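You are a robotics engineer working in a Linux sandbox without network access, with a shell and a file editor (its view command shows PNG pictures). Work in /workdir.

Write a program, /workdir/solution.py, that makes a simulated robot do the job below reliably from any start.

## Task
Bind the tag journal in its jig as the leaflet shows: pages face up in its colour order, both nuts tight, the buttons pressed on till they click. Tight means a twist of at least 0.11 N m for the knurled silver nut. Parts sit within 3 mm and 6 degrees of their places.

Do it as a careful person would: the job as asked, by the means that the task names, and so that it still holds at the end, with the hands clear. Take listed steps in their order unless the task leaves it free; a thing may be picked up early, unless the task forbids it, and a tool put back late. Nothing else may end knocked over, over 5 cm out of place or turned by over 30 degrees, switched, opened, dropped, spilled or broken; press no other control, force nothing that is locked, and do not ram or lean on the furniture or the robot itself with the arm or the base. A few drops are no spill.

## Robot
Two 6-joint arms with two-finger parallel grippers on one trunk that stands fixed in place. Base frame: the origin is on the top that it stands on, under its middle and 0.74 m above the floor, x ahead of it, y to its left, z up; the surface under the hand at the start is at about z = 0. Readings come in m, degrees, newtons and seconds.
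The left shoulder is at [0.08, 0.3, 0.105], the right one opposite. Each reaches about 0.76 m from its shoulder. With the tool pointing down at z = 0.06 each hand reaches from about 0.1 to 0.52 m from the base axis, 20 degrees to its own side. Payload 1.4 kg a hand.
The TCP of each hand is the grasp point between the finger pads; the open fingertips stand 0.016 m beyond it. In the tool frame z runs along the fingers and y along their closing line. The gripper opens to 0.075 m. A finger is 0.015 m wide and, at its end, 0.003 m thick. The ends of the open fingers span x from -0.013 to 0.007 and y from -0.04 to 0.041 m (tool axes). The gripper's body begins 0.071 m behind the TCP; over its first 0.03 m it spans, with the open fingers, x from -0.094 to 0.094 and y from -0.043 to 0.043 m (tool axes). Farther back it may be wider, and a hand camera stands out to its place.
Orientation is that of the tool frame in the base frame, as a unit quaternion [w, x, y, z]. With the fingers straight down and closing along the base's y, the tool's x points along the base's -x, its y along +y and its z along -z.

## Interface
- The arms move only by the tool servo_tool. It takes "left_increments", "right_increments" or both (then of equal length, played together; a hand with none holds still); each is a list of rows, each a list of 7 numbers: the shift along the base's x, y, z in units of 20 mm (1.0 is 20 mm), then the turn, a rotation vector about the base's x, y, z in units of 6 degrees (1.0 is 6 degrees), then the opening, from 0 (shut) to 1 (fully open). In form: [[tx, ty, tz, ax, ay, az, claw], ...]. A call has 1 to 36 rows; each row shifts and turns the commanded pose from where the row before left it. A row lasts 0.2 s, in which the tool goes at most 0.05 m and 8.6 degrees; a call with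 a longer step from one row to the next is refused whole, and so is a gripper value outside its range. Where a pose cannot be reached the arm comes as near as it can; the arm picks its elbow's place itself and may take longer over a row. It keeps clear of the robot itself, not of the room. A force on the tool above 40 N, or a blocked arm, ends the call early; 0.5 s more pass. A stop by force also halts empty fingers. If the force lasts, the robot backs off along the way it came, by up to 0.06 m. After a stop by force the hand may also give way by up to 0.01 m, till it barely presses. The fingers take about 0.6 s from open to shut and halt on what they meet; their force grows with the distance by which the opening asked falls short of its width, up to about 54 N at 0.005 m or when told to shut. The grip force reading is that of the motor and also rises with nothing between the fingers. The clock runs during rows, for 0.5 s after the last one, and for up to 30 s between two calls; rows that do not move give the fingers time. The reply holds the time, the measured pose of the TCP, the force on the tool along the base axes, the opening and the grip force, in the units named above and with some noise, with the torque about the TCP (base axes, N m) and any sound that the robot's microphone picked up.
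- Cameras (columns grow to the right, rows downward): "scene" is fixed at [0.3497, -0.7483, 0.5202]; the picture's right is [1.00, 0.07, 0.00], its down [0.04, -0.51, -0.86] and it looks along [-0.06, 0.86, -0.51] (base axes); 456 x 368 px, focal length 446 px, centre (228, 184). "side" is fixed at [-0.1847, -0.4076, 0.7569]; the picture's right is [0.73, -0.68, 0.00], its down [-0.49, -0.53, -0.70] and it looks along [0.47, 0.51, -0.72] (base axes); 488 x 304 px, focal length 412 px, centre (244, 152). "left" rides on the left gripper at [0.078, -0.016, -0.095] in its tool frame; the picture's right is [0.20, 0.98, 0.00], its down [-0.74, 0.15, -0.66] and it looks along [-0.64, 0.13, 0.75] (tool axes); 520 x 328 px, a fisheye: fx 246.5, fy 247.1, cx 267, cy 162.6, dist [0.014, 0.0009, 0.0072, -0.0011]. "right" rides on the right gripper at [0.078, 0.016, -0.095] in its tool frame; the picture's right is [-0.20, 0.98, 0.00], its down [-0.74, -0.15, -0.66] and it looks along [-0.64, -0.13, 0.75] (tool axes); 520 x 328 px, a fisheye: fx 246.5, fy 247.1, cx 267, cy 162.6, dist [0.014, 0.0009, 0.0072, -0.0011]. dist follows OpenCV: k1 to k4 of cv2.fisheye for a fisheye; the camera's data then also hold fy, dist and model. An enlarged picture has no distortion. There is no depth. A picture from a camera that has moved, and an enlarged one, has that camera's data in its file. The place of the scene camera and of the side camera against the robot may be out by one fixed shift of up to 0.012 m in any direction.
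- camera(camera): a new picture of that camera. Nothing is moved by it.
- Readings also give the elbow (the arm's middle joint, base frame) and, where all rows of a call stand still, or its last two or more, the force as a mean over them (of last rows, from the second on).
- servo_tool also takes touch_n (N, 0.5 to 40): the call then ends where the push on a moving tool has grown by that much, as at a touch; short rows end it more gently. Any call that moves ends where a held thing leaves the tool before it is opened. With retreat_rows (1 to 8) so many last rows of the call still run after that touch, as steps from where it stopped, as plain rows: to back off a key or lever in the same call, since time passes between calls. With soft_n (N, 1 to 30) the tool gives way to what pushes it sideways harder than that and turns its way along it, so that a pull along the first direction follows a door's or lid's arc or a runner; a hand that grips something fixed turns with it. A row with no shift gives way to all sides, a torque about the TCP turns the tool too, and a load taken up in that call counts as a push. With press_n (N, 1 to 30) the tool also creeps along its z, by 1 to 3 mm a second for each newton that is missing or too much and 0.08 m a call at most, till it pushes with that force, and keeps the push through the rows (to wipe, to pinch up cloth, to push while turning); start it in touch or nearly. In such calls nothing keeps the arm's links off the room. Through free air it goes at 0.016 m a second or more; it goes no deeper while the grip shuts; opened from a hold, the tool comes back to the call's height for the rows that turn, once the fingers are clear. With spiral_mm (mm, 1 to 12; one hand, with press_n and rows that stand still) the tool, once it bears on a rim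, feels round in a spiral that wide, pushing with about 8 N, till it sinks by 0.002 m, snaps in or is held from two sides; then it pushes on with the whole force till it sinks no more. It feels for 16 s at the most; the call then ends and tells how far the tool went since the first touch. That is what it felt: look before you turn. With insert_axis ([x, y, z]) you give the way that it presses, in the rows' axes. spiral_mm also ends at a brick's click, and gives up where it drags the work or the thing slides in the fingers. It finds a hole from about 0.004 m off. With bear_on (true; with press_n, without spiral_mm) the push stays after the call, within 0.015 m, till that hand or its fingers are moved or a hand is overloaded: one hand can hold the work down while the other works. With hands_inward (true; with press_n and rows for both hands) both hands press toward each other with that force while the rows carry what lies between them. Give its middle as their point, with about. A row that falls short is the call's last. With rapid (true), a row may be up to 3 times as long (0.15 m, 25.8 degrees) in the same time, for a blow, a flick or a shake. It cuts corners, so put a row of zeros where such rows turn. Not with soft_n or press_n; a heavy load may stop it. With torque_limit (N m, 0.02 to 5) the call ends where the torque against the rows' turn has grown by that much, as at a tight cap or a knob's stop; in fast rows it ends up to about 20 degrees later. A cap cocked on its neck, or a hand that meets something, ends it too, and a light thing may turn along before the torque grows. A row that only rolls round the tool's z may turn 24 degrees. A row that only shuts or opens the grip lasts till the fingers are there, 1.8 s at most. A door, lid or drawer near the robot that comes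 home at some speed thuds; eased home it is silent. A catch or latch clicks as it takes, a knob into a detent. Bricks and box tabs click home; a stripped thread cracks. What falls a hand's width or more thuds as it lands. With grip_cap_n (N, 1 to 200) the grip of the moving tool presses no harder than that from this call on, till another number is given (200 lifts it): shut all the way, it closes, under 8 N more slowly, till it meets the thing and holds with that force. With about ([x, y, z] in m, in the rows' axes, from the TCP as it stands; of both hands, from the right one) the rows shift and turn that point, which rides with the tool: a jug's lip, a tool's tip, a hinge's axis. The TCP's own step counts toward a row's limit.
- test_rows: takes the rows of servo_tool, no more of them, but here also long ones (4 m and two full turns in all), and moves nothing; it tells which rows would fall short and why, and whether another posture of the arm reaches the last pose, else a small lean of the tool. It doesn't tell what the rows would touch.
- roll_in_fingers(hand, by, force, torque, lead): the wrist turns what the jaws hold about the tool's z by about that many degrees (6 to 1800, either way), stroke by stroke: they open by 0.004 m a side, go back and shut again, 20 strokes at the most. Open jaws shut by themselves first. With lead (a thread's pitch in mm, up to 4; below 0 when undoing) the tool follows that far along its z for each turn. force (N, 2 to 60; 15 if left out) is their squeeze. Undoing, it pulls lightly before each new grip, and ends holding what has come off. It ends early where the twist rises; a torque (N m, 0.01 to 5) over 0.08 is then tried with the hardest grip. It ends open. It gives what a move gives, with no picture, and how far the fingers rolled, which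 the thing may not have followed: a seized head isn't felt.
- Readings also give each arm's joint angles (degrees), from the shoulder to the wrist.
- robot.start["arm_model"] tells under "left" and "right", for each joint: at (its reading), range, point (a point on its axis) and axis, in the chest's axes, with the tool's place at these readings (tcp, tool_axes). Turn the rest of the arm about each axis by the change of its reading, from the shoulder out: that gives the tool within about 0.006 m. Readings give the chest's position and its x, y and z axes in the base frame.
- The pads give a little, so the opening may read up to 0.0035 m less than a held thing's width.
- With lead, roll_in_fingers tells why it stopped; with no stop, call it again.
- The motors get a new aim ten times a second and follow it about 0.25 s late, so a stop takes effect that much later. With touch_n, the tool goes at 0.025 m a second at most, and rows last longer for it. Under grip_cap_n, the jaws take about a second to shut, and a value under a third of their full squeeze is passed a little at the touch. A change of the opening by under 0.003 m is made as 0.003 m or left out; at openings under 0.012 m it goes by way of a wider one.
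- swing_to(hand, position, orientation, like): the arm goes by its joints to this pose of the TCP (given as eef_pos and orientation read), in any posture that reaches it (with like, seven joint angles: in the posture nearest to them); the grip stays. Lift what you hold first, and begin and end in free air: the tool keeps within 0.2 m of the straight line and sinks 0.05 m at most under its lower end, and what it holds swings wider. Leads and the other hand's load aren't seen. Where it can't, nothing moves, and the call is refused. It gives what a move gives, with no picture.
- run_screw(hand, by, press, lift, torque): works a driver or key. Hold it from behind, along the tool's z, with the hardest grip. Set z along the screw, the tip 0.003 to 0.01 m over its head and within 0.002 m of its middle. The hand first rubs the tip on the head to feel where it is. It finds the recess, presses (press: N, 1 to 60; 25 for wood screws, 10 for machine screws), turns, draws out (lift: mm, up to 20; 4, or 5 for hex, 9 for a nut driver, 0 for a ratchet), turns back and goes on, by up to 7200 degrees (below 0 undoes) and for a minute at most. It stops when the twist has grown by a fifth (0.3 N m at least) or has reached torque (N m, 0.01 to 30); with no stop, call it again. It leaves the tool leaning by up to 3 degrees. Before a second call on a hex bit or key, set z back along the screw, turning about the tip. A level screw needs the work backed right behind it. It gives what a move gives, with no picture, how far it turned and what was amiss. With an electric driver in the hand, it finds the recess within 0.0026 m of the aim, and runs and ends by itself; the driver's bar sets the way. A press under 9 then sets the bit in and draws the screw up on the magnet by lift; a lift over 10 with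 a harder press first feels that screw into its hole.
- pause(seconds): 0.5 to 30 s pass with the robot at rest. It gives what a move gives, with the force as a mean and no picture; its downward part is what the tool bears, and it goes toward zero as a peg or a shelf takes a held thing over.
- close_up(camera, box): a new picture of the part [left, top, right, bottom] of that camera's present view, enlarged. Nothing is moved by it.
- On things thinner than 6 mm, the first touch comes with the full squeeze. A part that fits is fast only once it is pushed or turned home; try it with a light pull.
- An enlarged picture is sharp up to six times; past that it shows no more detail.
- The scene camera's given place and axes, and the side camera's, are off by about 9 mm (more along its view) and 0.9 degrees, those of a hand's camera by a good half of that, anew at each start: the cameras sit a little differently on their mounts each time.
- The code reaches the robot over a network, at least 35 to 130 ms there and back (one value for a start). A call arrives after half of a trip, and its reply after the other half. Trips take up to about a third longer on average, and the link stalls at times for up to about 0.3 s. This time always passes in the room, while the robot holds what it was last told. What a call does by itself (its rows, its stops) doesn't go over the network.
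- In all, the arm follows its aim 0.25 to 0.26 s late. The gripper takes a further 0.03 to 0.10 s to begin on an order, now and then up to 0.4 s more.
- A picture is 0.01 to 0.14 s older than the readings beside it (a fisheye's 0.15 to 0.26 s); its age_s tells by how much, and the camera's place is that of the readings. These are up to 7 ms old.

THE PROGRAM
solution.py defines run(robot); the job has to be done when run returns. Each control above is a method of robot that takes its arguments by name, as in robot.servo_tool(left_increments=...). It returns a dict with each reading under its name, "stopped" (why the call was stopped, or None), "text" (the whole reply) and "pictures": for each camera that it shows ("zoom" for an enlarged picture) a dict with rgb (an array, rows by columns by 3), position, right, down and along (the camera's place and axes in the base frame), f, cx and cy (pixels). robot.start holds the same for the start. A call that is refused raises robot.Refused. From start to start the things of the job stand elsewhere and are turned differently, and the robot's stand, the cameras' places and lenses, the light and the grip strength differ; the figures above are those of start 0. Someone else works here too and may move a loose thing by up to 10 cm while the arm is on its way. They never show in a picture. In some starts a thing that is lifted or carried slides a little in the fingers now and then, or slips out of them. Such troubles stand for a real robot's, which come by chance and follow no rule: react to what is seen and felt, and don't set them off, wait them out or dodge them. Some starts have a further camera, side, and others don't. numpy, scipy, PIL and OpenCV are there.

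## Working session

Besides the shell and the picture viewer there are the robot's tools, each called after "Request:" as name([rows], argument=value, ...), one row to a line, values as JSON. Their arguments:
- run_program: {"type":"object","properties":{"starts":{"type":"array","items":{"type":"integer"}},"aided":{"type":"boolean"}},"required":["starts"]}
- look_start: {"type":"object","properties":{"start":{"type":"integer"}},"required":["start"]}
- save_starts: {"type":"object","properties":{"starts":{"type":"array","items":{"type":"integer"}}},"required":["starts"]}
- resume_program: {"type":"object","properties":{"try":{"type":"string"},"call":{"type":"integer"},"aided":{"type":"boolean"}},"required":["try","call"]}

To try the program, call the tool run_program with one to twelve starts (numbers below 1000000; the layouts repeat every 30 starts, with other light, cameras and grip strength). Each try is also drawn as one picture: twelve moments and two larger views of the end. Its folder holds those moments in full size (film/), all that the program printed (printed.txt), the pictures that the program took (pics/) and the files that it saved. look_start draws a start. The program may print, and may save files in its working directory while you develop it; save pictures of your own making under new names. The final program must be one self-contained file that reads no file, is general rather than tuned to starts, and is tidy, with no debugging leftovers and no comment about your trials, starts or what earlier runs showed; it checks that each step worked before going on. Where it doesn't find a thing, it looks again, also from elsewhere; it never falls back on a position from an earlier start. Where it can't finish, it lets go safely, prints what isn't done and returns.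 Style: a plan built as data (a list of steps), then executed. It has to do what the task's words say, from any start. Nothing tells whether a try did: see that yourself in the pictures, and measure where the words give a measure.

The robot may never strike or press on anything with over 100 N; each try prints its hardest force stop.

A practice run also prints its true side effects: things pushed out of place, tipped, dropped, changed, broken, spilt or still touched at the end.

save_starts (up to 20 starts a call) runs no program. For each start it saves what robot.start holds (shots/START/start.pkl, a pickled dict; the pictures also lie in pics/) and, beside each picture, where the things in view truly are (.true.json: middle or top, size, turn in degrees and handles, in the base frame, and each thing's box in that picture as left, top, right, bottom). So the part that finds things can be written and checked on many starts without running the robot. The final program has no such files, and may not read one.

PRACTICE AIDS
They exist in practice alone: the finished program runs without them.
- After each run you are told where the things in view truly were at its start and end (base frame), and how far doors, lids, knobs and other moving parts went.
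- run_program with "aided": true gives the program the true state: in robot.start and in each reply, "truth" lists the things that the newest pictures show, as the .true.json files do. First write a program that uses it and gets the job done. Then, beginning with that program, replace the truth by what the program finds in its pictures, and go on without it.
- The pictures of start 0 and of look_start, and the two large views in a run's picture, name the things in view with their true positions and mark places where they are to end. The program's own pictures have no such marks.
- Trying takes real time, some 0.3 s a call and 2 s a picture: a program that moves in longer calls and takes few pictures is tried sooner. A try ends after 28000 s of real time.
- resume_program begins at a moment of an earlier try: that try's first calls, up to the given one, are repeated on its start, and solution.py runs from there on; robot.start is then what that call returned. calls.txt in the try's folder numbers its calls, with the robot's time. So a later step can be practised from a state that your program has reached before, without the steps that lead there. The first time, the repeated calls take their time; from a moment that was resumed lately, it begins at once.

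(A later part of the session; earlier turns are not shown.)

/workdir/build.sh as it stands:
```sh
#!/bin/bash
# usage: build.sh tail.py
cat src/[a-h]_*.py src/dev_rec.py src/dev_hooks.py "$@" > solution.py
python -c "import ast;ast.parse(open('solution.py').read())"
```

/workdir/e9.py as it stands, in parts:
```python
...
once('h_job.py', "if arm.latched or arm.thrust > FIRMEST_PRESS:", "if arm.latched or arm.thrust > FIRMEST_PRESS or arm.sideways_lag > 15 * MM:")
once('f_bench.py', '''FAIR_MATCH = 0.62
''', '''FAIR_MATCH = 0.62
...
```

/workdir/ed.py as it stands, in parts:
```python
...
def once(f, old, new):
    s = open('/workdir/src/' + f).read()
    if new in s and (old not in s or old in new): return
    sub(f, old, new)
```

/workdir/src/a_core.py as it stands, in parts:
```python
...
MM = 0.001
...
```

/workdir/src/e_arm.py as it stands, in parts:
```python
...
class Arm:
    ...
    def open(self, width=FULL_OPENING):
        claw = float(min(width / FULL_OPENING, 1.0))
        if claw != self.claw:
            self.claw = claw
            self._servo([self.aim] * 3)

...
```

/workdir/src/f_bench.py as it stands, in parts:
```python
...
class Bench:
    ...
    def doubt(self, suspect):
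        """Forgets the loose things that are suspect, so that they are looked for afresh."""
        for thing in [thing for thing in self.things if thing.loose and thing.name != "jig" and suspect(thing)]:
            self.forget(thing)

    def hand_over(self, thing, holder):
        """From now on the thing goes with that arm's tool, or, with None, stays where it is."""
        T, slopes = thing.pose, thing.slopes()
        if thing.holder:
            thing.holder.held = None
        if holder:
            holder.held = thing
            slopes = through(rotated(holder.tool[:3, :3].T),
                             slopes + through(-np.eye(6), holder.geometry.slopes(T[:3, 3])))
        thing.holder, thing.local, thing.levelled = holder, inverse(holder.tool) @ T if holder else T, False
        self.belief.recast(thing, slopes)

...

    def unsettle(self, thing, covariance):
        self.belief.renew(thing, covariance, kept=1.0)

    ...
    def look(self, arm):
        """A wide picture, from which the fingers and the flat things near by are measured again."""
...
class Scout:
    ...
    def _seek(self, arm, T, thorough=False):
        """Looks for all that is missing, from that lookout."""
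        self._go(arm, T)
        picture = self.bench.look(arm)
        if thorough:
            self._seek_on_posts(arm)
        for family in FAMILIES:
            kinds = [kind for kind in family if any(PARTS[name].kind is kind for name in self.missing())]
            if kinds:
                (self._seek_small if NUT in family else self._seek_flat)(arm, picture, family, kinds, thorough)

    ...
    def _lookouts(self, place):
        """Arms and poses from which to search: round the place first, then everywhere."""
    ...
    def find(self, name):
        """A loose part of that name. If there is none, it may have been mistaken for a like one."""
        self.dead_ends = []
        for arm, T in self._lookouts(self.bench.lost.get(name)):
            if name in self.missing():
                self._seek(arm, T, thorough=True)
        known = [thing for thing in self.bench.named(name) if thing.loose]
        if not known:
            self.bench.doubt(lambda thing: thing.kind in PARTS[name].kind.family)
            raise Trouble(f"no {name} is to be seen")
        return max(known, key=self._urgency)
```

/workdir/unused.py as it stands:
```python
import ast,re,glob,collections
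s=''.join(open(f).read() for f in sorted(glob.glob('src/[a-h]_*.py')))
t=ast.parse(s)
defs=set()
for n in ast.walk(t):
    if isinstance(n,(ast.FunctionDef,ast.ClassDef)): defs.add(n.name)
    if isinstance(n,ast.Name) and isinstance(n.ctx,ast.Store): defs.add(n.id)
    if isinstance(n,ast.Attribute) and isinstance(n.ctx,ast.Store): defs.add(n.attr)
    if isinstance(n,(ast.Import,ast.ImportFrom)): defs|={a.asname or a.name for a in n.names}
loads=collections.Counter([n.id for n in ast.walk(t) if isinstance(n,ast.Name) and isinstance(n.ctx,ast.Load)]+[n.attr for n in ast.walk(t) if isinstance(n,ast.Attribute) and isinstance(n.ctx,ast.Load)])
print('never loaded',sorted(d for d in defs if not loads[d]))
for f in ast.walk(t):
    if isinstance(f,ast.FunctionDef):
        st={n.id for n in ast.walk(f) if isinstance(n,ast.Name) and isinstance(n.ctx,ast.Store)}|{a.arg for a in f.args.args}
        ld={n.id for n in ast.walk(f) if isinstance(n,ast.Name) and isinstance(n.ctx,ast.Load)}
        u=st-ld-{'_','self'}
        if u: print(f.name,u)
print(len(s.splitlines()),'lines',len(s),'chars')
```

```bash
cd /workdir && cat src/a_core.py src/b_shapes.py
```

```text
"""Binds the tag journal in its jig.

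The hands' cameras find the parts by fitting their edges to the pictures. One filter keeps track of the
parts and of the errors of the arms. The job itself is PLAN, near the end: a list of steps that run()
carries out in order. A step that is not seen or felt to have worked is tried again.
"""
import itertools
from collections import Counter, namedtuple
from contextlib import suppress
from functools import cached_property, lru_cache

import cv2
import numpy as np
from scipy import fft, ndimage
from scipy.linalg import block_diag
from scipy.spatial import ConvexHull
from scipy.spatial.transform import Rotation

MM = 0.001
DEG = np.pi / 180
EX, EY, EZ = np.eye(3)


class Trouble(Exception):
    """A step did not work out."""


# ---------------------------------------------------------------- poses (4 x 4 matrices)

def unit(v):
    return v / np.linalg.norm(v, axis=-1, keepdims=True)


def turn(vector):
    return cv2.Rodrigues(np.asarray(vector, float))[0]


def turn_vector(rotation):
    return Rotation.from_matrix(rotation).as_rotvec()


def pose(position=(0, 0, 0), rotation=np.eye(3)):
    T = np.eye(4)
    T[:3, :3], T[:3, 3] = rotation, position
    return T


def flat_pose(x, y, z, yaw):
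    return pose((x, y, z), turn(EZ * yaw))


def inverse(T):
    return pose(-T[:3, :3].T @ T[:3, 3], T[:3, :3].T)


def apply(T, points):
    return np.asarray(points) @ T[:3, :3].T + T[:3, 3]


def shifted(T, shift):
    return pose(T[:3, 3] + shift, T[:3, :3])


def raised(T, height):
    return shifted(T, EZ * height)


def swung(point, vector):
    """The move that turns by a rotation vector about a point."""
    rotation = turn(vector)
    return pose(point - rotation @ point, rotation)


def nudged(T, step):
    """T, shifted by step[:3] and turned about its own origin by step[3:] (outer axes)."""
    return pose(T[:3, 3] + step[:3], turn(step[3:]) @ T[:3, :3])


def between(A, B):
    """The step with which nudged() takes A to B."""
    return np.r_[B[:3, 3] - A[:3, 3], turn_vector(B[:3, :3] @ A[:3, :3].T)]


def within(A, B, shift, angle):
    step = between(A, B)
    return np.linalg.norm(step[:3]) < shift and np.linalg.norm(step[3:]) < angle


def righting(axis):
    """The least turn, as a vector, that makes the axis vertical."""
    across = np.cross(axis * np.sign(axis[2]), EZ)
    return across / np.sinc(np.arcsin(min(np.linalg.norm(across), 1)) / np.pi)


def hand_down(heading, lean=0.0):
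    """Tool axes with the fingers down, the camera's side towards heading, the wrist leant that way."""
    return turn(EZ * heading) @ turn(EY * lean) @ np.diag([1.0, -1.0, -1.0])


# ---------------------------------------------------------------- pictures

class Picture:
    """One picture with its lens. Points are given in the camera's own frame."""

    def __init__(self, data):
        self.rgb = np.asarray(data["rgb"])
        self.size = np.array(self.rgb.shape[1::-1])
        self.focal = np.array([data["f"], data.get("fy", data["f"])], float)
        self.centre = np.array([data["cx"], data["cy"]], float) - 0.5
        self.dist = np.asarray(data["dist"], float) if data.get("model") == "fisheye" else None
        axes = np.column_stack([data["right"], data["down"], data["along"]])
        self.read = pose(data["position"], Rotation.from_matrix(axes).as_matrix())

    @cached_property
    def toned(self):
        return toned(self.rgb)

    @cached_property
    def field(self):
        return edge_field(self.toned)

    def _bent(self, angle):
        return angle * np.polyval(np.r_[self.dist[::-1], 1.0], angle ** 2)

    def project(self, points):
        xy, z = points[..., :2], points[..., 2:]
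        if self.dist is None:
            return xy / np.maximum(z, 1e-4) * self.focal + self.centre
        radius = np.maximum(np.linalg.norm(xy, axis=-1, keepdims=True), 1e-9)
        return xy / radius * self._bent(np.minimum(np.arctan2(radius, z), 1.9)) * self.focal + self.centre

    def shows(self, pixels, margin=2):
        inside = np.all((pixels >= margin) & (pixels <= self.size - 1 - margin), axis=-1)
        if self.dist is not None:
            inside &= np.linalg.norm((pixels - self.centre) / self.focal, axis=-1) < 1.05
        return inside


# ---------------------------------------------------------------- one arm's links

class Chain:
    """Forward and inverse kinematics, from the robot's own arm model."""

    def __init__(self, model, chest):
        self.used = [i for i, axis in enumerate(model["axis"]) if np.any(axis)]
        self.at = np.array(model["at"])[self.used] * DEG
        self.limits = np.array(model["range"])[self.used] * DEG
        self.points = np.array(model["point"])[self.used] + chest
        self.axes = unit(np.array(model["axis"], float)[self.used])
        axes = Rotation.from_matrix(np.array(model["tool_axes"]).T).as_matrix()
        self.tool = pose(np.array(model["tcp"]) + chest, axes)
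        self.limits[2, 0] = self.joints_for(shifted(self.tool, EX))[2] + 8 * DEG

    def forward(self, joints):
        """The tool's pose, its step (as in nudged) for each joint's turn, and the joints' loads."""
        T, axes, points = np.eye(4), np.zeros((6, 3)), np.zeros((6, 3))
        for i, (angle, axis, point) in enumerate(zip(joints - self.at, self.axes, self.points)):
            axes[i], points[i] = T[:3, :3] @ axis, apply(T, point)
            T = T @ swung(point, axis * angle)
        T = T @ self.tool
        weights = ((2, points[2], 12), (3, points[3], 9), (6, (points[5] + T[:3, 3]) / 2, 9))
        loads = sum((np.cross(place - points, -EZ * newtons) * axes).sum(1) * (np.arange(6) < link)
                    for link, place, newtons in weights)
        return T, np.hstack([np.cross(axes, T[:3, 3] - points), axes]).T, loads

    def joints_for(self, T):
        """Joint angles, elbow up, that bring the tool to T; beyond its length the arm is straight."""
        base, shoulder, elbow, wrist, knuckle, spindle = self.points
        hub = spindle + self.axes[5] * ((knuckle - spindle) @ self.axes[5])
        move = T @ inverse(self.tool)
        side = self.axes[1]
        ahead = np.cross(side, EZ)

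        def angle(axis, a, b):
            return np.arctan2(axis @ np.cross(a, b), a @ b - (a @ axis) * (b @ axis))

        q0 = angle(self.axes[0], ahead, apply(move, hub) - base)
        back = turn(-self.axes[0] * q0)
        goal, rotation = base + back @ (apply(move, hub) - base), back @ move[:3, :3]
        spin = rotation @ self.axes[5]
        pitch = angle(side, self.axes[5], spin)
        pitched = turn(side * pitch)
        q4 = angle(self.axes[4], self.axes[5], pitched.T @ spin)
        q5 = angle(self.axes[5], side, turn(-self.axes[4] * q4) @ pitched.T @ rotation @ side)
        span = goal - pitched @ (hub - wrist) - shoulder
        upper, fore = elbow - shoulder, wrist - elbow
        a, b = np.linalg.norm(upper), np.linalg.norm(fore)
        cosine = (span @ span - a * a - b * b) / (2 * a * b)
        q2 = np.arccos(np.clip(cosine, -1, 1)) - angle(side, upper, fore)
        q1 = angle(side, upper + turn(side * q2) @ fore, span)
        return self.at + np.array([q0, q1, q2, pitch - q1 - q2, q4, q5])

    def unrolled(self, T, margin):
        """T, turned about the last joint till that is at least the margin from its ends."""
        roll, (low, high) = self.joints_for(T)[5], self.limits[5]
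        excess = roll - np.clip(roll, low + margin, high - margin)
        return T @ pose(rotation=turn(-excess * self.axes[5] @ self.tool[:3, :3]))

    def slack(self, T):
        """How far the joint nearest to its end is from it at the pose T (below 0: out of reach)."""
        joints = self.joints_for(T)
        return min((joints - self.limits[:, 0]).min(), (self.limits[:, 1] - joints).min())


# ---------------------------------------------------------------- shapes of the kit's parts

def box_outline(back, front, half_width):
    return [(front, -half_width), (front, half_width), (back, half_width), (back, -half_width)]


def block(xs, ys, zs):
    return list(itertools.product(xs, ys, zs))


def ring(x, y, radius, count=24):
    angles = np.arange(count) * 2 * np.pi / count
    return np.c_[x + radius * np.cos(angles), y + radius * np.sin(angles)]


def line_edges(a, b, drop=0.0, sure=True, spacing=2.5):
    """Edge samples from a to b (mm). A row: point, direction, height of the wall below, surely seen."""
    a, b = np.array(a, float), np.array(b, float)
    length = np.linalg.norm(b - a)
    end = min(1.5 / length, 0.25)
    parts = np.linspace(end, 1 - end, max(3, int(length / spacing)))
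    return np.array([[*(a + (b - a) * t) * MM, *unit(b - a), drop * MM, sure] for t in parts])


def ring_edges(x, y, z, radius, drop=0.0, sure=True, sense=1):
    return np.array([[u * MM, v * MM, z * MM, sense * (y - v) / radius, sense * (u - x) / radius, 0, drop * MM, sure]
                     for u, v in ring(x, y, radius, int(10 + 3 * radius))])


class Shape:
    """Convex solids and the edges that they show. Built in mm, used in m.

    Symmetry is the number of turns about z that look alike (0: round). A shape with a decal, given as
    points on it, is known by that, or by its outline where glare leaves the decal too little contrast.
    """

    def __init__(self, symmetry, decal=None, least_contrast=0):
        self.symmetry, self.decal, self.least_contrast = symmetry, decal, least_contrast
        self.samples = np.zeros((0, 8))
        self.corners = np.zeros((0, 3))
        self.hulls, self.rods = [], []

    def edged(self, samples):
        self.samples = np.vstack([self.samples, samples])
        return self

    def solid(self, corners):
        corners = np.array(corners, float) * MM
        self.corners = np.vstack([self.corners, corners])
        self.hulls.append(np.unique(ConvexHull(corners).equations.round(7), axis=0))
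        return self

    def slab(self, outline, low, high, foot=True):
        for a, b in zip(outline, outline[1:] + outline[:1]):
            self.edged(line_edges((*a, high), (*b, high), high - low))
            if foot:
                self.edged(line_edges((*a, low), (*b, low), low - high, sure=False, spacing=5))
        return self.solid([(x, y, z) for x, y in outline for z in (low, high)])

    def rod(self, x, y, radius, low, high, sure=True):
        self.rods.append((x, y, radius, low, high, sure))
        return self.solid([(u, v, z) for u, v in ring(x, y, radius, 16) for z in (low, high)])

    def pierced(self, thickness):
        for y in (-POST_Y, POST_Y):
            self.edged(ring_edges(0, y, thickness, HOLE_RADIUS, thickness, sense=-1))
        return self

    @property
    def middle(self):
        return (self.corners.min(0) + self.corners.max(0)) / 2

    def sidelong(self, eye):
        """Whether this is a round shape that shows the eye little but its side, and so its whole outline."""
        width, _, height = np.ptp(self.corners, axis=0)
        return self.symmetry == 0 and abs(unit(eye)[2]) < min(0.45, 0.65 * height / width)

    def edges(self, eye, glaring):
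        """The samples that can be seen from the eye, with the outlines of round solids."""
        samples = [self.samples]
        for x, y, radius, low, high, sure in self.rods:
            aside = unit(np.cross(EZ, eye / MM - (x, y, 0)) + 1e-9)[:2] * radius
            samples.append(line_edges((*((x, y) + aside), low), (*((x, y) + aside), high), 0, sure, 1.5))
            samples.append(line_edges((*((x, y) - aside), high), (*((x, y) - aside), low), 0, sure, 1.5))
        samples = np.vstack(samples)
        if self.sidelong(eye):
            samples[:, 7] = np.where(np.abs(samples[:, 5]) > 0.5, 2, 0.5)
        elif self.decal is not None and eye[2] < 0:
            samples[:, 7] = 1
        elif glaring:
            samples[:, 7] = 1 - samples[:, 7]
        return samples[~self.hides(samples[:, :3], eye, -0.15 * MM)]

    def hides(self, points, eye, margin):
        """Which points have one of the solids, grown by the margin, between them and the eye."""
        hidden = np.zeros(len(points), bool)
        for planes in self.hulls:
            outside = points @ planes[:, :3].T + planes[:, 3] - margin
            rate = (eye - points) @ planes[:, :3].T + 1e-12
            crossing = -outside / rate
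            enters = np.where(rate < 0, crossing, 0).max(1)
            hidden |= np.maximum(enters, 0) < np.where(rate > 0, crossing, 1).min(1).clip(max=1)
        return hidden

    def distance(self, points):
        """How far the points lie outside the solids, at the least."""
        return np.min([(points @ planes[:, :3].T + planes[:, 3]).max(-1) for planes in self.hulls], axis=0)


# Flat parts have their origin under the middle between the holes, with x away from the tag's tip.
POST_Y, POST_RADIUS, THREAD_FOOT, POST_HEIGHT, HOLE_RADIUS = 18, 2.5, 40, 50, 2.9
STUD_X, STUD_HEIGHT = {"teal button": -56, "cream button": -92.8}, 6
STRIP = box_outline(-8, 8, 28)


def tag_outline(margin=0.0):
    half = [(9 + margin, 28 + margin), (-104 - 0.4 * margin, 28 + margin), (-116 - margin, 16 + 0.4 * margin)]
    return half + [(x, -y) for x, y in half[::-1]]


def tag_shape(thickness):
    return Shape(1).slab(tag_outline(), 0, thickness).pierced(thickness)


def frame_shape():
    """The jig's frame, with its origin on the back cover that lies in it."""
    return Shape(1).slab(box_outline(-130, 23, 42), -3, 0)


def with_posts(shape):
    for y in (-POST_Y, POST_Y):
        shape.rod(0, y, POST_RADIUS, 1, POST_HEIGHT - 2).edged(ring_edges(0, y, POST_HEIGHT, 1.3))
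    return shape


def stud_shape():
    shape = Shape(0).rod(0, 0, 2, 0, 4.8, sure=False).edged(ring_edges(0, 0, 0, 2, sure=False))
    return shape.edged(ring_edges(0, 0, 4.8, 2)).edged(ring_edges(0, 0, STUD_HEIGHT, 1))


def nut_shape():
    shape = Shape(0).rod(0, 0, 7.95, 0.5, 10.5, sure=False)
    for face, rim in ((0, 0.5), (11, 10.5)):
        shape.edged(ring_edges(0, 0, face, 7.45)).edged(ring_edges(0, 0, rim, 7.95, sure=False))
        shape.edged(ring_edges(0, 0, face, 2.78, sense=-1))
    return shape.solid([(x, y, z) for x, y in ring(0, 0, 7.45, 16) for z in (0, 11)])


def button_shape(radius, least_contrast):
    face, decal = radius - 1, radius - 1.2
    shape = Shape(0, np.vstack([band(share * decal, 10) for share in (0.1, 0.35, 0.6)]), least_contrast)
    shape.rod(0, 0, radius, 0.5, 8.9, sure=False).edged(ring_edges(0, 0, 10, 0.24 * decal))
    for z, size in ((0.5, radius), (8.9, radius), (10, face)):
        shape.edged(ring_edges(0, 0, z, size, sure=False))
    for x, y in ring(0, 0, 0.6 * decal, 12):
        shape.edged(ring_edges(x, y, 10, 0.14 * decal)[::2])
    shape.edged(ring_edges(0, 0, 0, radius - 0.5)).edged(ring_edges(0, 0, 0, 2.4, sense=-1))
    return shape.solid([(x, y, z) for x, y in ring(0, 0, face, 16) for z in (0, 10)])


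def fingers_shape(opening):
    """Both fingers in the tool frame; the samples are their outline as the hand's camera sees it."""
    shape = Shape(1)
    for sense in (-1, 1):
        def at(x, out, z):
            return x, sense * (opening / MM / 2 + out), z
        knee = [at(7, 0.5, -11.4), at(7, 7.7, -11.4), at(-28.9, 0.9, -11.4), at(-28.9, 3, -11.4)]
        shape.solid(knee + [at(x, out, 16) for x in (7, -4.8) for out in (0, 2.8)])
        shape.solid(knee + [at(7, 6, -75), at(7, 35, -75), at(-85, 2.9, -75), at(-85, 20, -75)])
        tip = [at(7, 2.8, 16), at(7, 0.1, 16), at(-4.8, 0, 16)]
        outline = [at(7.2, 19.1, -39.3), knee[1], *tip, at(-37.8, 1.2, -21.5)]
        for a, b in zip(outline[::sense], outline[::sense][1:]):
            shape.edged(line_edges(a, b, spacing=2))
    return shape.solid(block((-94, 12), (-60, 60), (-71, -140)))


def body_shape(sense):
    """The robot's pole and its arms' feet, with the room that the arm on that side has to leave them."""
    pole = Shape(1).rod(0, 0, 52, 0, 42).rod(0, 0, 35, 0, 400)
    return pole.rod(60, 300 * sense, 66, 0, 190).rod(60, -300 * sense, 82, 0, 190)


def hand_balls(sense):
    """Middle (tool frame) and radius of the balls that stand for the hand's bulk."""
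    return np.array([(0, 0, 0, 14), (0, -30, -50, 21), (0, 30, -50, 21), (88, -15 * sense, -129, 10),
                     (-44, 0, -92, 51), (-44, 0, -130, 51), (-44, 0, -175, 51)]) * MM


def patch(xs, ys, z):
    return np.array([(x, y, z) for x in np.linspace(*xs, 9) for y in np.linspace(*ys, 9)]) * MM


def band(radius, z):
    return np.array([(x, y, z) for x, y in ring(0, 0, radius)]) * MM


class Kind:
    """A part's form. Its face is a set of points at which it shows its own colour."""

    def __init__(self, shape, height, width, face):
        self.shape, self.height, self.width, self.face = shape, height, width, face

    @property
    def family(self):
        return next(family for family in FAMILIES if self in family)


PAGE = Kind(tag_shape(2.5).slab(box_outline(-103.5, -65.5, 21), 2.5, 5, foot=False), 2.5 * MM, 56 * MM,
            patch((-60, -8), (-24, 24), 2.5))
COVER = Kind(tag_shape(4), 4 * MM, 56 * MM, patch((-100, -8), (-24, 24), 4))
SPACER = Kind(Shape(2).slab(STRIP, 0, 3).pierced(3), 3 * MM, 56 * MM, patch((-5, 5), (-12, 12), 3))
BAR = Kind(Shape(2).slab(STRIP, 0, 4).pierced(4), 4 * MM, 56 * MM, patch((-5, 5), (-12, 12), 4))
NUT = Kind(nut_shape(), 11 * MM, 16 * MM, band(6.3, 11))
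SMALL_BUTTON = Kind(button_shape(9, 135), 10 * MM, 18 * MM, band(7, 10))
LARGE_BUTTON = Kind(button_shape(15, 48), 10 * MM, 30 * MM, band(12.3, 10))
JIG = Kind(with_posts(frame_shape()).slab(tag_outline(0.3), -0.1, 0, foot=False), 0.0, 84 * MM,
           patch((-100, -8), (-24, 24), 0))
REVERSIBLE = (SPACER, BAR, NUT)
FAMILIES = ([JIG], [PAGE], [COVER], [SPACER, BAR], [NUT, SMALL_BUTTON, LARGE_BUTTON])      # kinds that look alike
FRAME, POSTS, STUD = frame_shape(), with_posts(Shape(1)), stud_shape()

# What the hands keep clear of: the kit's board and leaflet in the jig's frame, a flat part's stands
# in that part's frame, the table in the base frame.
TABLE_TOP, BOARD_TOP, JIG_TOP, STAND_TOP = 0.0, 9 * MM, 13 * MM, 17 * MM
BOARD = Shape(1).solid(block((-449, 341), (-165, 165), (-40, -4)))
LEAFLET = Shape(1).solid(block((-290, 240), (-180, -385), [-13]) + block((-290, 240), [-385], [268]))
TAG_STANDS = Shape(1).solid(block((-25, -17), (-18, 18), (-30, 0))).solid(block((-94, -86), (-18, 18), (-30, 0)))
STRIP_STAND = Shape(2).solid(block((-4, 4), (-13, 13), (-30, 0)))
TABLE = Shape(1).solid(block((-999, 999), (-999, 999), (-300, 0)))

# looks: ranges of hue (degrees), saturation and brightness, any of which is taken for the part's colour
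Part = namedtuple("Part", "kind count looks")
ANY_HUE, ANY = (0, 360), (0, 1)
PARTS = {
    "jig": Part(JIG, 1, [(ANY_HUE, (0, 0.5), (0, 0.55))]),
    "black page": Part(PAGE, 1, [(ANY_HUE, (0, 0.45), (0, 0.4)), (ANY_HUE, (0, 0.6), (0, 0.12))]),
    "pink page": Part(PAGE, 1, [((290, 344), (0.2, 1), (0.4, 1)), ((275, 344), (0.12, 0.35), (0.8, 1))]),
    "cream page": Part(PAGE, 1, [((10, 53), (0, 0.36), (0.5, 1)), ((0, 250), (0, 0.2), (0.5, 1))]),
    "teal page": Part(PAGE, 1, [((160, 205), (0.5, 1), (0.12, 1))]),
    "yellow page": Part(PAGE, 1, [((40, 75), (0.45, 1), (0.3, 1)), ((55, 70), (0.28, 1), (0.8, 1))]),
    "purple page": Part(PAGE, 1, [((245, 288), (0.45, 1), (0.12, 1))]),
    "red cover": Part(COVER, 1, [((346, 375), (0.5, 1), (0.25, 1))]),
    "spacer": Part(SPACER, 6, [((15, 44), (0.24, 0.65), (0.25, 1)), ((42, 53), (0.2, 0.38), (0.7, 1)),
                               ((50, 62), (0.1, 0.3), (0.97, 1))]),
    "brass bar": Part(BAR, 1, [((33, 50), (0.67, 0.92), (0.2, 1)), ((47, 68), (0.41, 0.8), (0.6, 1))]),
    "nut": Part(NUT, 2, [(ANY_HUE, (0, 0.4), (0.15, 1))]),
    "teal button": Part(SMALL_BUTTON, 1, [((150, 215), ANY, (0.2, 1)), ((165, 200), (0.55, 1), ANY),
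                                          (ANY_HUE, (0, 0.15), (0.6, 1))]),
    "cream button": Part(LARGE_BUTTON, 1, [(ANY_HUE, (0, 0.4), (0.5, 1))]),
}
DULL = ("black page", "cream page", "spacer")      # what other parts can pass for in glare or shade


def looks_like(name, rgb):
    if rgb is None:
        return False
    hue, saturation, brightness = cv2.cvtColor(np.float32([[rgb]]) / 255, cv2.COLOR_RGB2HSV)[0, 0]
    return any((hue - h[0]) % 360 <= h[1] - h[0] and s[0] <= saturation <= s[1] and v[0] <= brightness <= v[1]
               for h, s, v in PARTS[name].looks)
```

```bash
cd /workdir && python - <<'E'
from ed import *
once('f_bench.py', '''    def unsettle(self, thing, covariance):
''', '''    def unsettle(self, thing, covariance):
''') if False else None
import re
p='src/f_bench.py'; s=open(p).read()
if 'def drop_doubles' not in s:
    s=s.replace('''    def hand_over(self, thing, holder):
''','''    def drop_doubles(self):
        """Both arms may have noted the same part; once that shows, it is kept only once."""
        loose = [thing for thing in self.things if thing.loose]
        doubles = [second for first, second in itertools.combinations(loose, 2)
                   if first.name == second.name and np.linalg.norm(first.middle - second.middle) < 8 * MM]
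        self.doubt(lambda thing: thing in doubles)

    def hand_over(self, thing, holder):
''')
    s=s.replace('''        picture = self.bench.look(arm)
        if thorough:
''','''        picture = self.bench.look(arm)
        self.bench.drop_doubles()
        if thorough:
''')
    s=s.replace('''        self.dead_ends = []
        for arm, T in self._lookouts(self.bench.lost.get(name)):
''','''        self.dead_ends = []
        self.bench.drop_doubles()
        for arm, T in self._lookouts(self.bench.lost.get(name)):
''')
    open(p,'w').write(s)
E
grep -n "drop_doubles" -A1 src/f_bench.py; cat ed.py; cat src/c_vision.py
```

```text
114:    def drop_doubles(self):
115-        """Both arms may have noted the same part; once that shows, it is kept only once."""
--
402:        self.bench.drop_doubles()
403-        if thorough:
--
458:        self.bench.drop_doubles()
459-        for arm, T in self._lookouts(self.bench.lost.get(name)):
def sub(path, old, new, count=1):
    s = open('/workdir/src/' + path).read()
    assert s.count(old) >= 1, (path, old)
    assert count != 1 or s.count(old) == 1, (path, old, s.count(old))
    open('/workdir/src/' + path, 'w').write(s.replace(old, new))
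def cut(path, start, end, new):
    s = open('/workdir/src/' + path).read()
    i = s.index(start); j = s.index(end, i)
    open('/workdir/src/' + path, 'w').write(s[:i] + new + s[j:])
def once(f, old, new):
    s = open('/workdir/src/' + f).read()
    if new in s and (old not in s or old in new): return
    sub(f, old, new)


# ---------------------------------------------------------------- fitting shapes to pictures

def sampled(image, pixels):
    """The image's values at any array of pixel positions."""
    flat = np.clip(pixels, -9, 9999).astype(np.float32).reshape(-1, pixels.shape[-2], 2)
    return cv2.remap(image, flat, None, cv2.INTER_LINEAR).reshape(pixels.shape[:-1] + image.shape[2:])


def toned(rgb):
    """A smoothed picture in which dark edges count about as much as bright ones."""
    return cv2.GaussianBlur(20 * np.sqrt(rgb.astype(np.float32) + 15), (0, 0), 0.8)


def edge_field(image, faint=5.0):
    """For each pixel the edge's strength (0 to 1) as a vector of twice its angle."""
    gx, gy = cv2.Sobel(image, -1, 1, 0, scale=1 / 8), cv2.Sobel(image, -1, 0, 1, scale=1 / 8)
    xx, yy, xy = (gx * gx).sum(2), (gy * gy).sum(2), (gx * gy).sum(2)
    return np.dstack([xx - yy, 2 * xy]) / (xx + yy + faint ** 2)[..., None]


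def doubled(normals):
    return np.stack([normals[..., 0] ** 2 - normals[..., 1] ** 2, 2 * normals[..., 0] * normals[..., 1]], -1)


def spread(shift, angle):
    """A pose's covariance from its standard deviations (one or three each)."""
    return np.diag(np.r_[np.broadcast_to(shift, 3), np.broadcast_to(angle, 3)] ** 2)


def deepened(covariance, sight, share):
    """The covariance with more doubt along the line of sight."""
    return covariance + np.pad(np.outer(sight, sight), (0, 3)) * share ** 2


def carried(offset):
    """Turns a pose's step into the step of a frame fixed to it at that offset (outer axes)."""
    matrix = np.eye(6)
    matrix[:3, 3:] = np.cross(offset, np.eye(3))
    return matrix


def rotated(rotation):
    return np.kron(np.eye(2), rotation)


def support(matched, normals, weights):
    """The share of the edges that is matched; less where those that run one way are all but missing."""
    found, due = (normals.T @ (normals * w[:, None]) + 2 * np.eye(2) for w in (matched * weights, weights))
    return min(np.average(matched, weights=weights), 1.5 * np.linalg.eigvals(np.linalg.solve(due, found)).real.min())


Sighting = namedtuple("Sighting", "pose information pull quality share")


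class View:
    """A picture with the place of its camera and the solids that may stand in the way."""

    def __init__(self, picture, camera, blockers):
        self.picture, self.camera, self.blockers = picture, camera, blockers
        self.eye = camera[:3, 3]

    def project(self, points):
        return self.picture.project(apply(inverse(self.camera), points))

    def sees(self, points):
        clear = self.picture.shows(self.project(points), 3)
        for shape, T in self.blockers:
            clear &= ~shape.hides(apply(inverse(T), points), apply(inverse(T), self.eye), 0.7 * MM)
        return clear

    def colour(self, points, share=1.0):
        """The middling colour at that share of the points which is most vivid."""
        points = points[self.sees(points)]
        if len(points) < 4:
            return None
        colours = sampled(self.picture.rgb, self.project(points))
        chroma = np.ptp(colours, axis=1)
        return np.median(colours[chroma >= np.quantile(chroma, 1 - share)], axis=0)

    def _trace(self, samples, T):
        """Pixels and normals of the samples, and how the pixels move with a step of the pose."""
        points = apply(T, samples[:, :3])
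        pixels = self.project(points)
        slope = np.stack([self.project(points + axis * 1e-5) - pixels for axis in np.eye(3)], -1) / 1e-5
        along = unit(np.einsum("nij,nj->ni", slope, samples[:, 3:6] @ T[:3, :3].T) + 1e-9)
        motion = np.concatenate([slope, np.cross((points - T[:3, 3])[:, None], slope)], -1)
        return pixels, np.c_[-along[:, 1], along[:, 0]], motion

    def _glares(self, shape, T):
        dark, bright = np.percentile(sampled(self.picture.rgb, self.project(apply(T, shape.decal))), (10, 90), axis=0)
        return dark.min() > 115 and bright.min() > 165 and (bright - dark).max() < shape.least_contrast

    def _visible(self, shape, T):
        glaring = shape.decal is not None and self._glares(shape, T)
        samples = shape.edges(apply(inverse(T), self.eye), glaring)
        clear = self.sees(apply(T, samples[:, :3]))
        return samples[clear], samples[clear, 7].sum() / max(samples[:, 7].sum(), 1)

    def _search(self, samples, T, covariance):
        """The best pose on a grid along the three ways in which the doubt moves the edges most."""
        samples = samples[::1 + len(samples) // 130]
        pixels, normals, motion = self._trace(samples, T)
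        root = np.linalg.cholesky(covariance + 1e-14 * np.eye(6))
        across = np.einsum("ni,nij->nj", normals, motion) @ root
        _, sizes, ways = np.linalg.svd(across / np.sqrt(len(across)), full_matrices=False)
        pitch = max(1.0, sizes[0] / 10, np.prod(sizes[:2]) ** (1 / 2) / 8, np.prod(sizes[:3]) ** (1 / 3) / 3.2)
        counts = (3 * sizes[:3] / pitch).astype(int)
        grid = np.array(list(itertools.product(*[range(-n, n + 1) for n in counts]))) * pitch / sizes[:3]
        grid = grid[np.linalg.norm(grid, axis=1) < 3.3]
        shifts = np.einsum("nij,kj->kni", motion, grid @ ways[:3] @ root.T)
        field = cv2.GaussianBlur(self.picture.field, (0, 0), pitch)
        weights = doubled(normals) * (0.4 + 0.6 * samples[:, 7:])
        scores = (sampled(field, pixels + shifts) * weights).sum((1, 2)) * (1 - 0.015 * (grid ** 2).sum(1))
        return nudged(T, grid[scores.argmax()] @ ways[:3] @ root.T), min(8.0, max(1.5 * pitch, 1.5 * sizes[3], 2.0))

    def _nearest_edges(self, pixels, normals, reach):
        """Offset, strength (0 to 1) and sign of the likeliest edge along each normal."""
        offsets = np.arange(-int(2.5 * reach + 2), int(2.5 * reach + 2) + 0.1, 0.5)
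        line = pixels[:, None] + normals[:, None] * offsets[:, None]
        along = np.c_[normals[:, 1], -normals[:, 0]][:, None]
        lanes = np.array([sampled(self.picture.toned, line + along * k) for k in (-1, 0, 1)])
        change = (lanes[:, :, 2:] - lanes[:, :, :-2]).mean(0)
        size = np.linalg.norm(change, axis=2)
        skew = np.linalg.norm(lanes[2] - lanes[0], axis=2)[:, 2:-2] / 2
        before, here, after, offsets = size[:, :-2], size[:, 1:-1], size[:, 2:], offsets[2:-2]
        faint = np.maximum(4.0, 0.3 * size.max(1, keepdims=True))
        strength = ((here >= before) & (here > after)) * here ** 2 / (here ** 2 + faint ** 2 + 6 * skew ** 2)
        best = np.arange(len(pixels)), (strength * np.exp(-0.5 * (offsets / reach) ** 2)).argmax(1)
        fine = 0.25 * (before - after)[best] / np.minimum((before - 2 * here + after)[best], -1e-6)
        return offsets[best[1]] + np.clip(fine, -0.5, 0.5), strength[best], np.tanh(change[:, 1:-1][best].sum(1) / 30)

    def fit(self, shape, start, covariance):
        """Lays the shape's edges on the picture's, near the start pose. None if too little is in view."""
        samples, share = self._visible(shape, start)
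        if samples[:, 7].sum() < 12:
            return None
        T, reach = self._search(samples, start, covariance)
        prior = np.linalg.inv(covariance + 1e-14 * np.eye(6))
        for stage in (0, 0, 1, 1, 2, 2, 3, 3, 3):
            if stage != 2:
                samples, share = self._visible(shape, T)
            if samples[:, 7].sum() < 12:
                return None
            pixels, normals, motion = self._trace(samples, T)
            scale = np.median(np.linalg.norm(motion[:, :, :3], axis=(1, 2))) * MM / np.sqrt(2)
            close = max(0.9, 0.25 * scale)
            width = close * max(reach / close, 1) ** (1 - stage / 3)
            offsets, strength, sign = self._nearest_edges(pixels, normals, width)
            slopes = np.einsum("ni,nij->nj", normals, motion)
            facing = (np.cross(samples[:, 3:6], EZ) * (apply(inverse(T), self.eye) - samples[:, :3])).sum(1) > 0
            wall = np.abs(slopes[:, :3] @ T[:3, 2] * samples[:, 6]) * facing
            blur = np.hypot(0.7 * width, 0.6 * wall * (wall < 4))
            weights = strength * (0.3 + 0.7 * samples[:, 7]) / (1 + (offsets / blur) ** 2) ** 2 / (1.5 * blur) ** 2
            system = np.c_[slopes, sign, np.ones(len(sign))]
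            normal = system.T @ (system * weights[:, None]) + np.diag([0] * 6 + [0.3 ** -2, (0.15 * close) ** -2])
            biases = np.c_[np.eye(6), -normal[:6, 6:] @ np.linalg.inv(normal[6:, 6:])]
            information, pull = biases @ normal[:, :6], biases @ system.T @ (weights * offsets)
            boost = (width / close) ** 2
            step = np.linalg.solve(boost * information + prior, boost * pull - prior @ between(start, T))
            T = nudged(T, step)
        matched = (np.abs(offsets) < 1.7 * blur) * np.minimum(strength / 0.5, 1)
        return Sighting(T, information, pull - information @ step, support(matched, normals, samples[:, 7]), share)

    def from_above(self, height, half=0.32):
        """The edge field of the picture as it falls on a level plane, in 2 mm cells, and their corner."""
        corner = self.eye[:2] + 0.08 * unit(self.camera[:2, 2]) - half
        steps = (np.arange(int(2 * half / MM)) - 0.5) * MM
        points = np.dstack(np.meshgrid(corner[0] + steps, corner[1] + steps, [height]))
        field = edge_field(sampled(self.picture.toned, self.project(points)))
        coarse = points[2::4, 2::4]
        clear = self.sees(coarse.reshape(-1, 3)).reshape(coarse.shape[:2]).astype(np.float32)
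        field = cv2.resize(field, None, fx=0.5, fy=0.5, interpolation=cv2.INTER_AREA)
        return field * cv2.erode(cv2.resize(clear, field.shape[:2]), np.ones((3, 3)))[..., None], corner

    def flat_candidates(self, kind, level):
        """Level poses at which the picture has edges like those of the kind's top, the best first."""
        field, corner = self.from_above(level + kind.height)
        spectrum = fft.fft2(cv2.GaussianBlur(field, (0, 0), 0.9).view(np.complex64)[..., 0])
        samples = kind.shape.samples[kind.shape.samples[:, 7] > 0]
        middle = kind.shape.middle * (1, 1, 0)
        best, yaws = np.zeros(spectrum.shape), np.zeros(spectrum.shape)
        for yaw in np.arange(0, 360 / kind.shape.symmetry, 5 * kind.shape.symmetry) * DEG:
            rotation = turn(EZ * yaw)
            cells = np.round((samples[:, :3] - middle) @ rotation.T / (2 * MM)).astype(int)
            stencil = np.zeros(spectrum.shape, np.complex64)
            np.add.at(stencil, (cells[:, 1], cells[:, 0]), -doubled(samples[:, 3:6] @ rotation.T) @ (1, 1j))
            score = fft.ifft2(spectrum * fft.fft2(stencil).conj()).real / len(samples)
            yaws[score > best], best = yaw, np.maximum(best, score)
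        return [flat_pose(*(corner + 2 * MM * np.array([column, row])), level, yaws[row, column]) @ pose(-middle)
                for row, column in peaks(best, 9, 0.14)[:12]]

    def small_candidates(self, height):
        """Places with edges in all directions within a small patch, or with a large button's rim; the best first."""
        field, corner = self.from_above(height)
        strength = np.linalg.norm(field, axis=2)
        mixed = (cv2.GaussianBlur(strength ** 2, (0, 0), 3)
                 - np.linalg.norm(cv2.GaussianBlur(field * strength[..., None], (0, 0), 3), axis=2))
        offsets = np.dstack(np.meshgrid(*[np.arange(-18, 19, 2) * MM] * 2))
        rim = np.exp(-0.5 * ((np.linalg.norm(offsets, axis=2) - LARGE_BUTTON.width / 2) / (1.2 * MM)) ** 2)
        stencil = doubled(unit(offsets + 1e-9)) * (rim / rim.sum())[..., None]
        ringed = sum(cv2.filter2D(field[..., k], -1, stencil[..., k]) for k in (0, 1))
        return [np.r_[corner + 2 * MM * np.array([column, row]), height]
                for row, column in peaks(np.maximum(mixed, ringed - 0.3), 11, 0.26)]


def peaks(scores, apart, least):
    found = np.argwhere((scores == ndimage.maximum_filter(scores, apart)) & (scores > least))
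    return sorted(map(tuple, found), key=lambda cell: -scores[cell])
```

```bash
cd /workdir && ./build.sh && rm -rf old/src_044 && cp -r src old/src_044 && python unused.py; awk 'length>120{print FILENAME": "FNR}' src/[a-h]_*.py
```

```text
never loaded ['_', '__init__']
2110 lines 103861 chars
```

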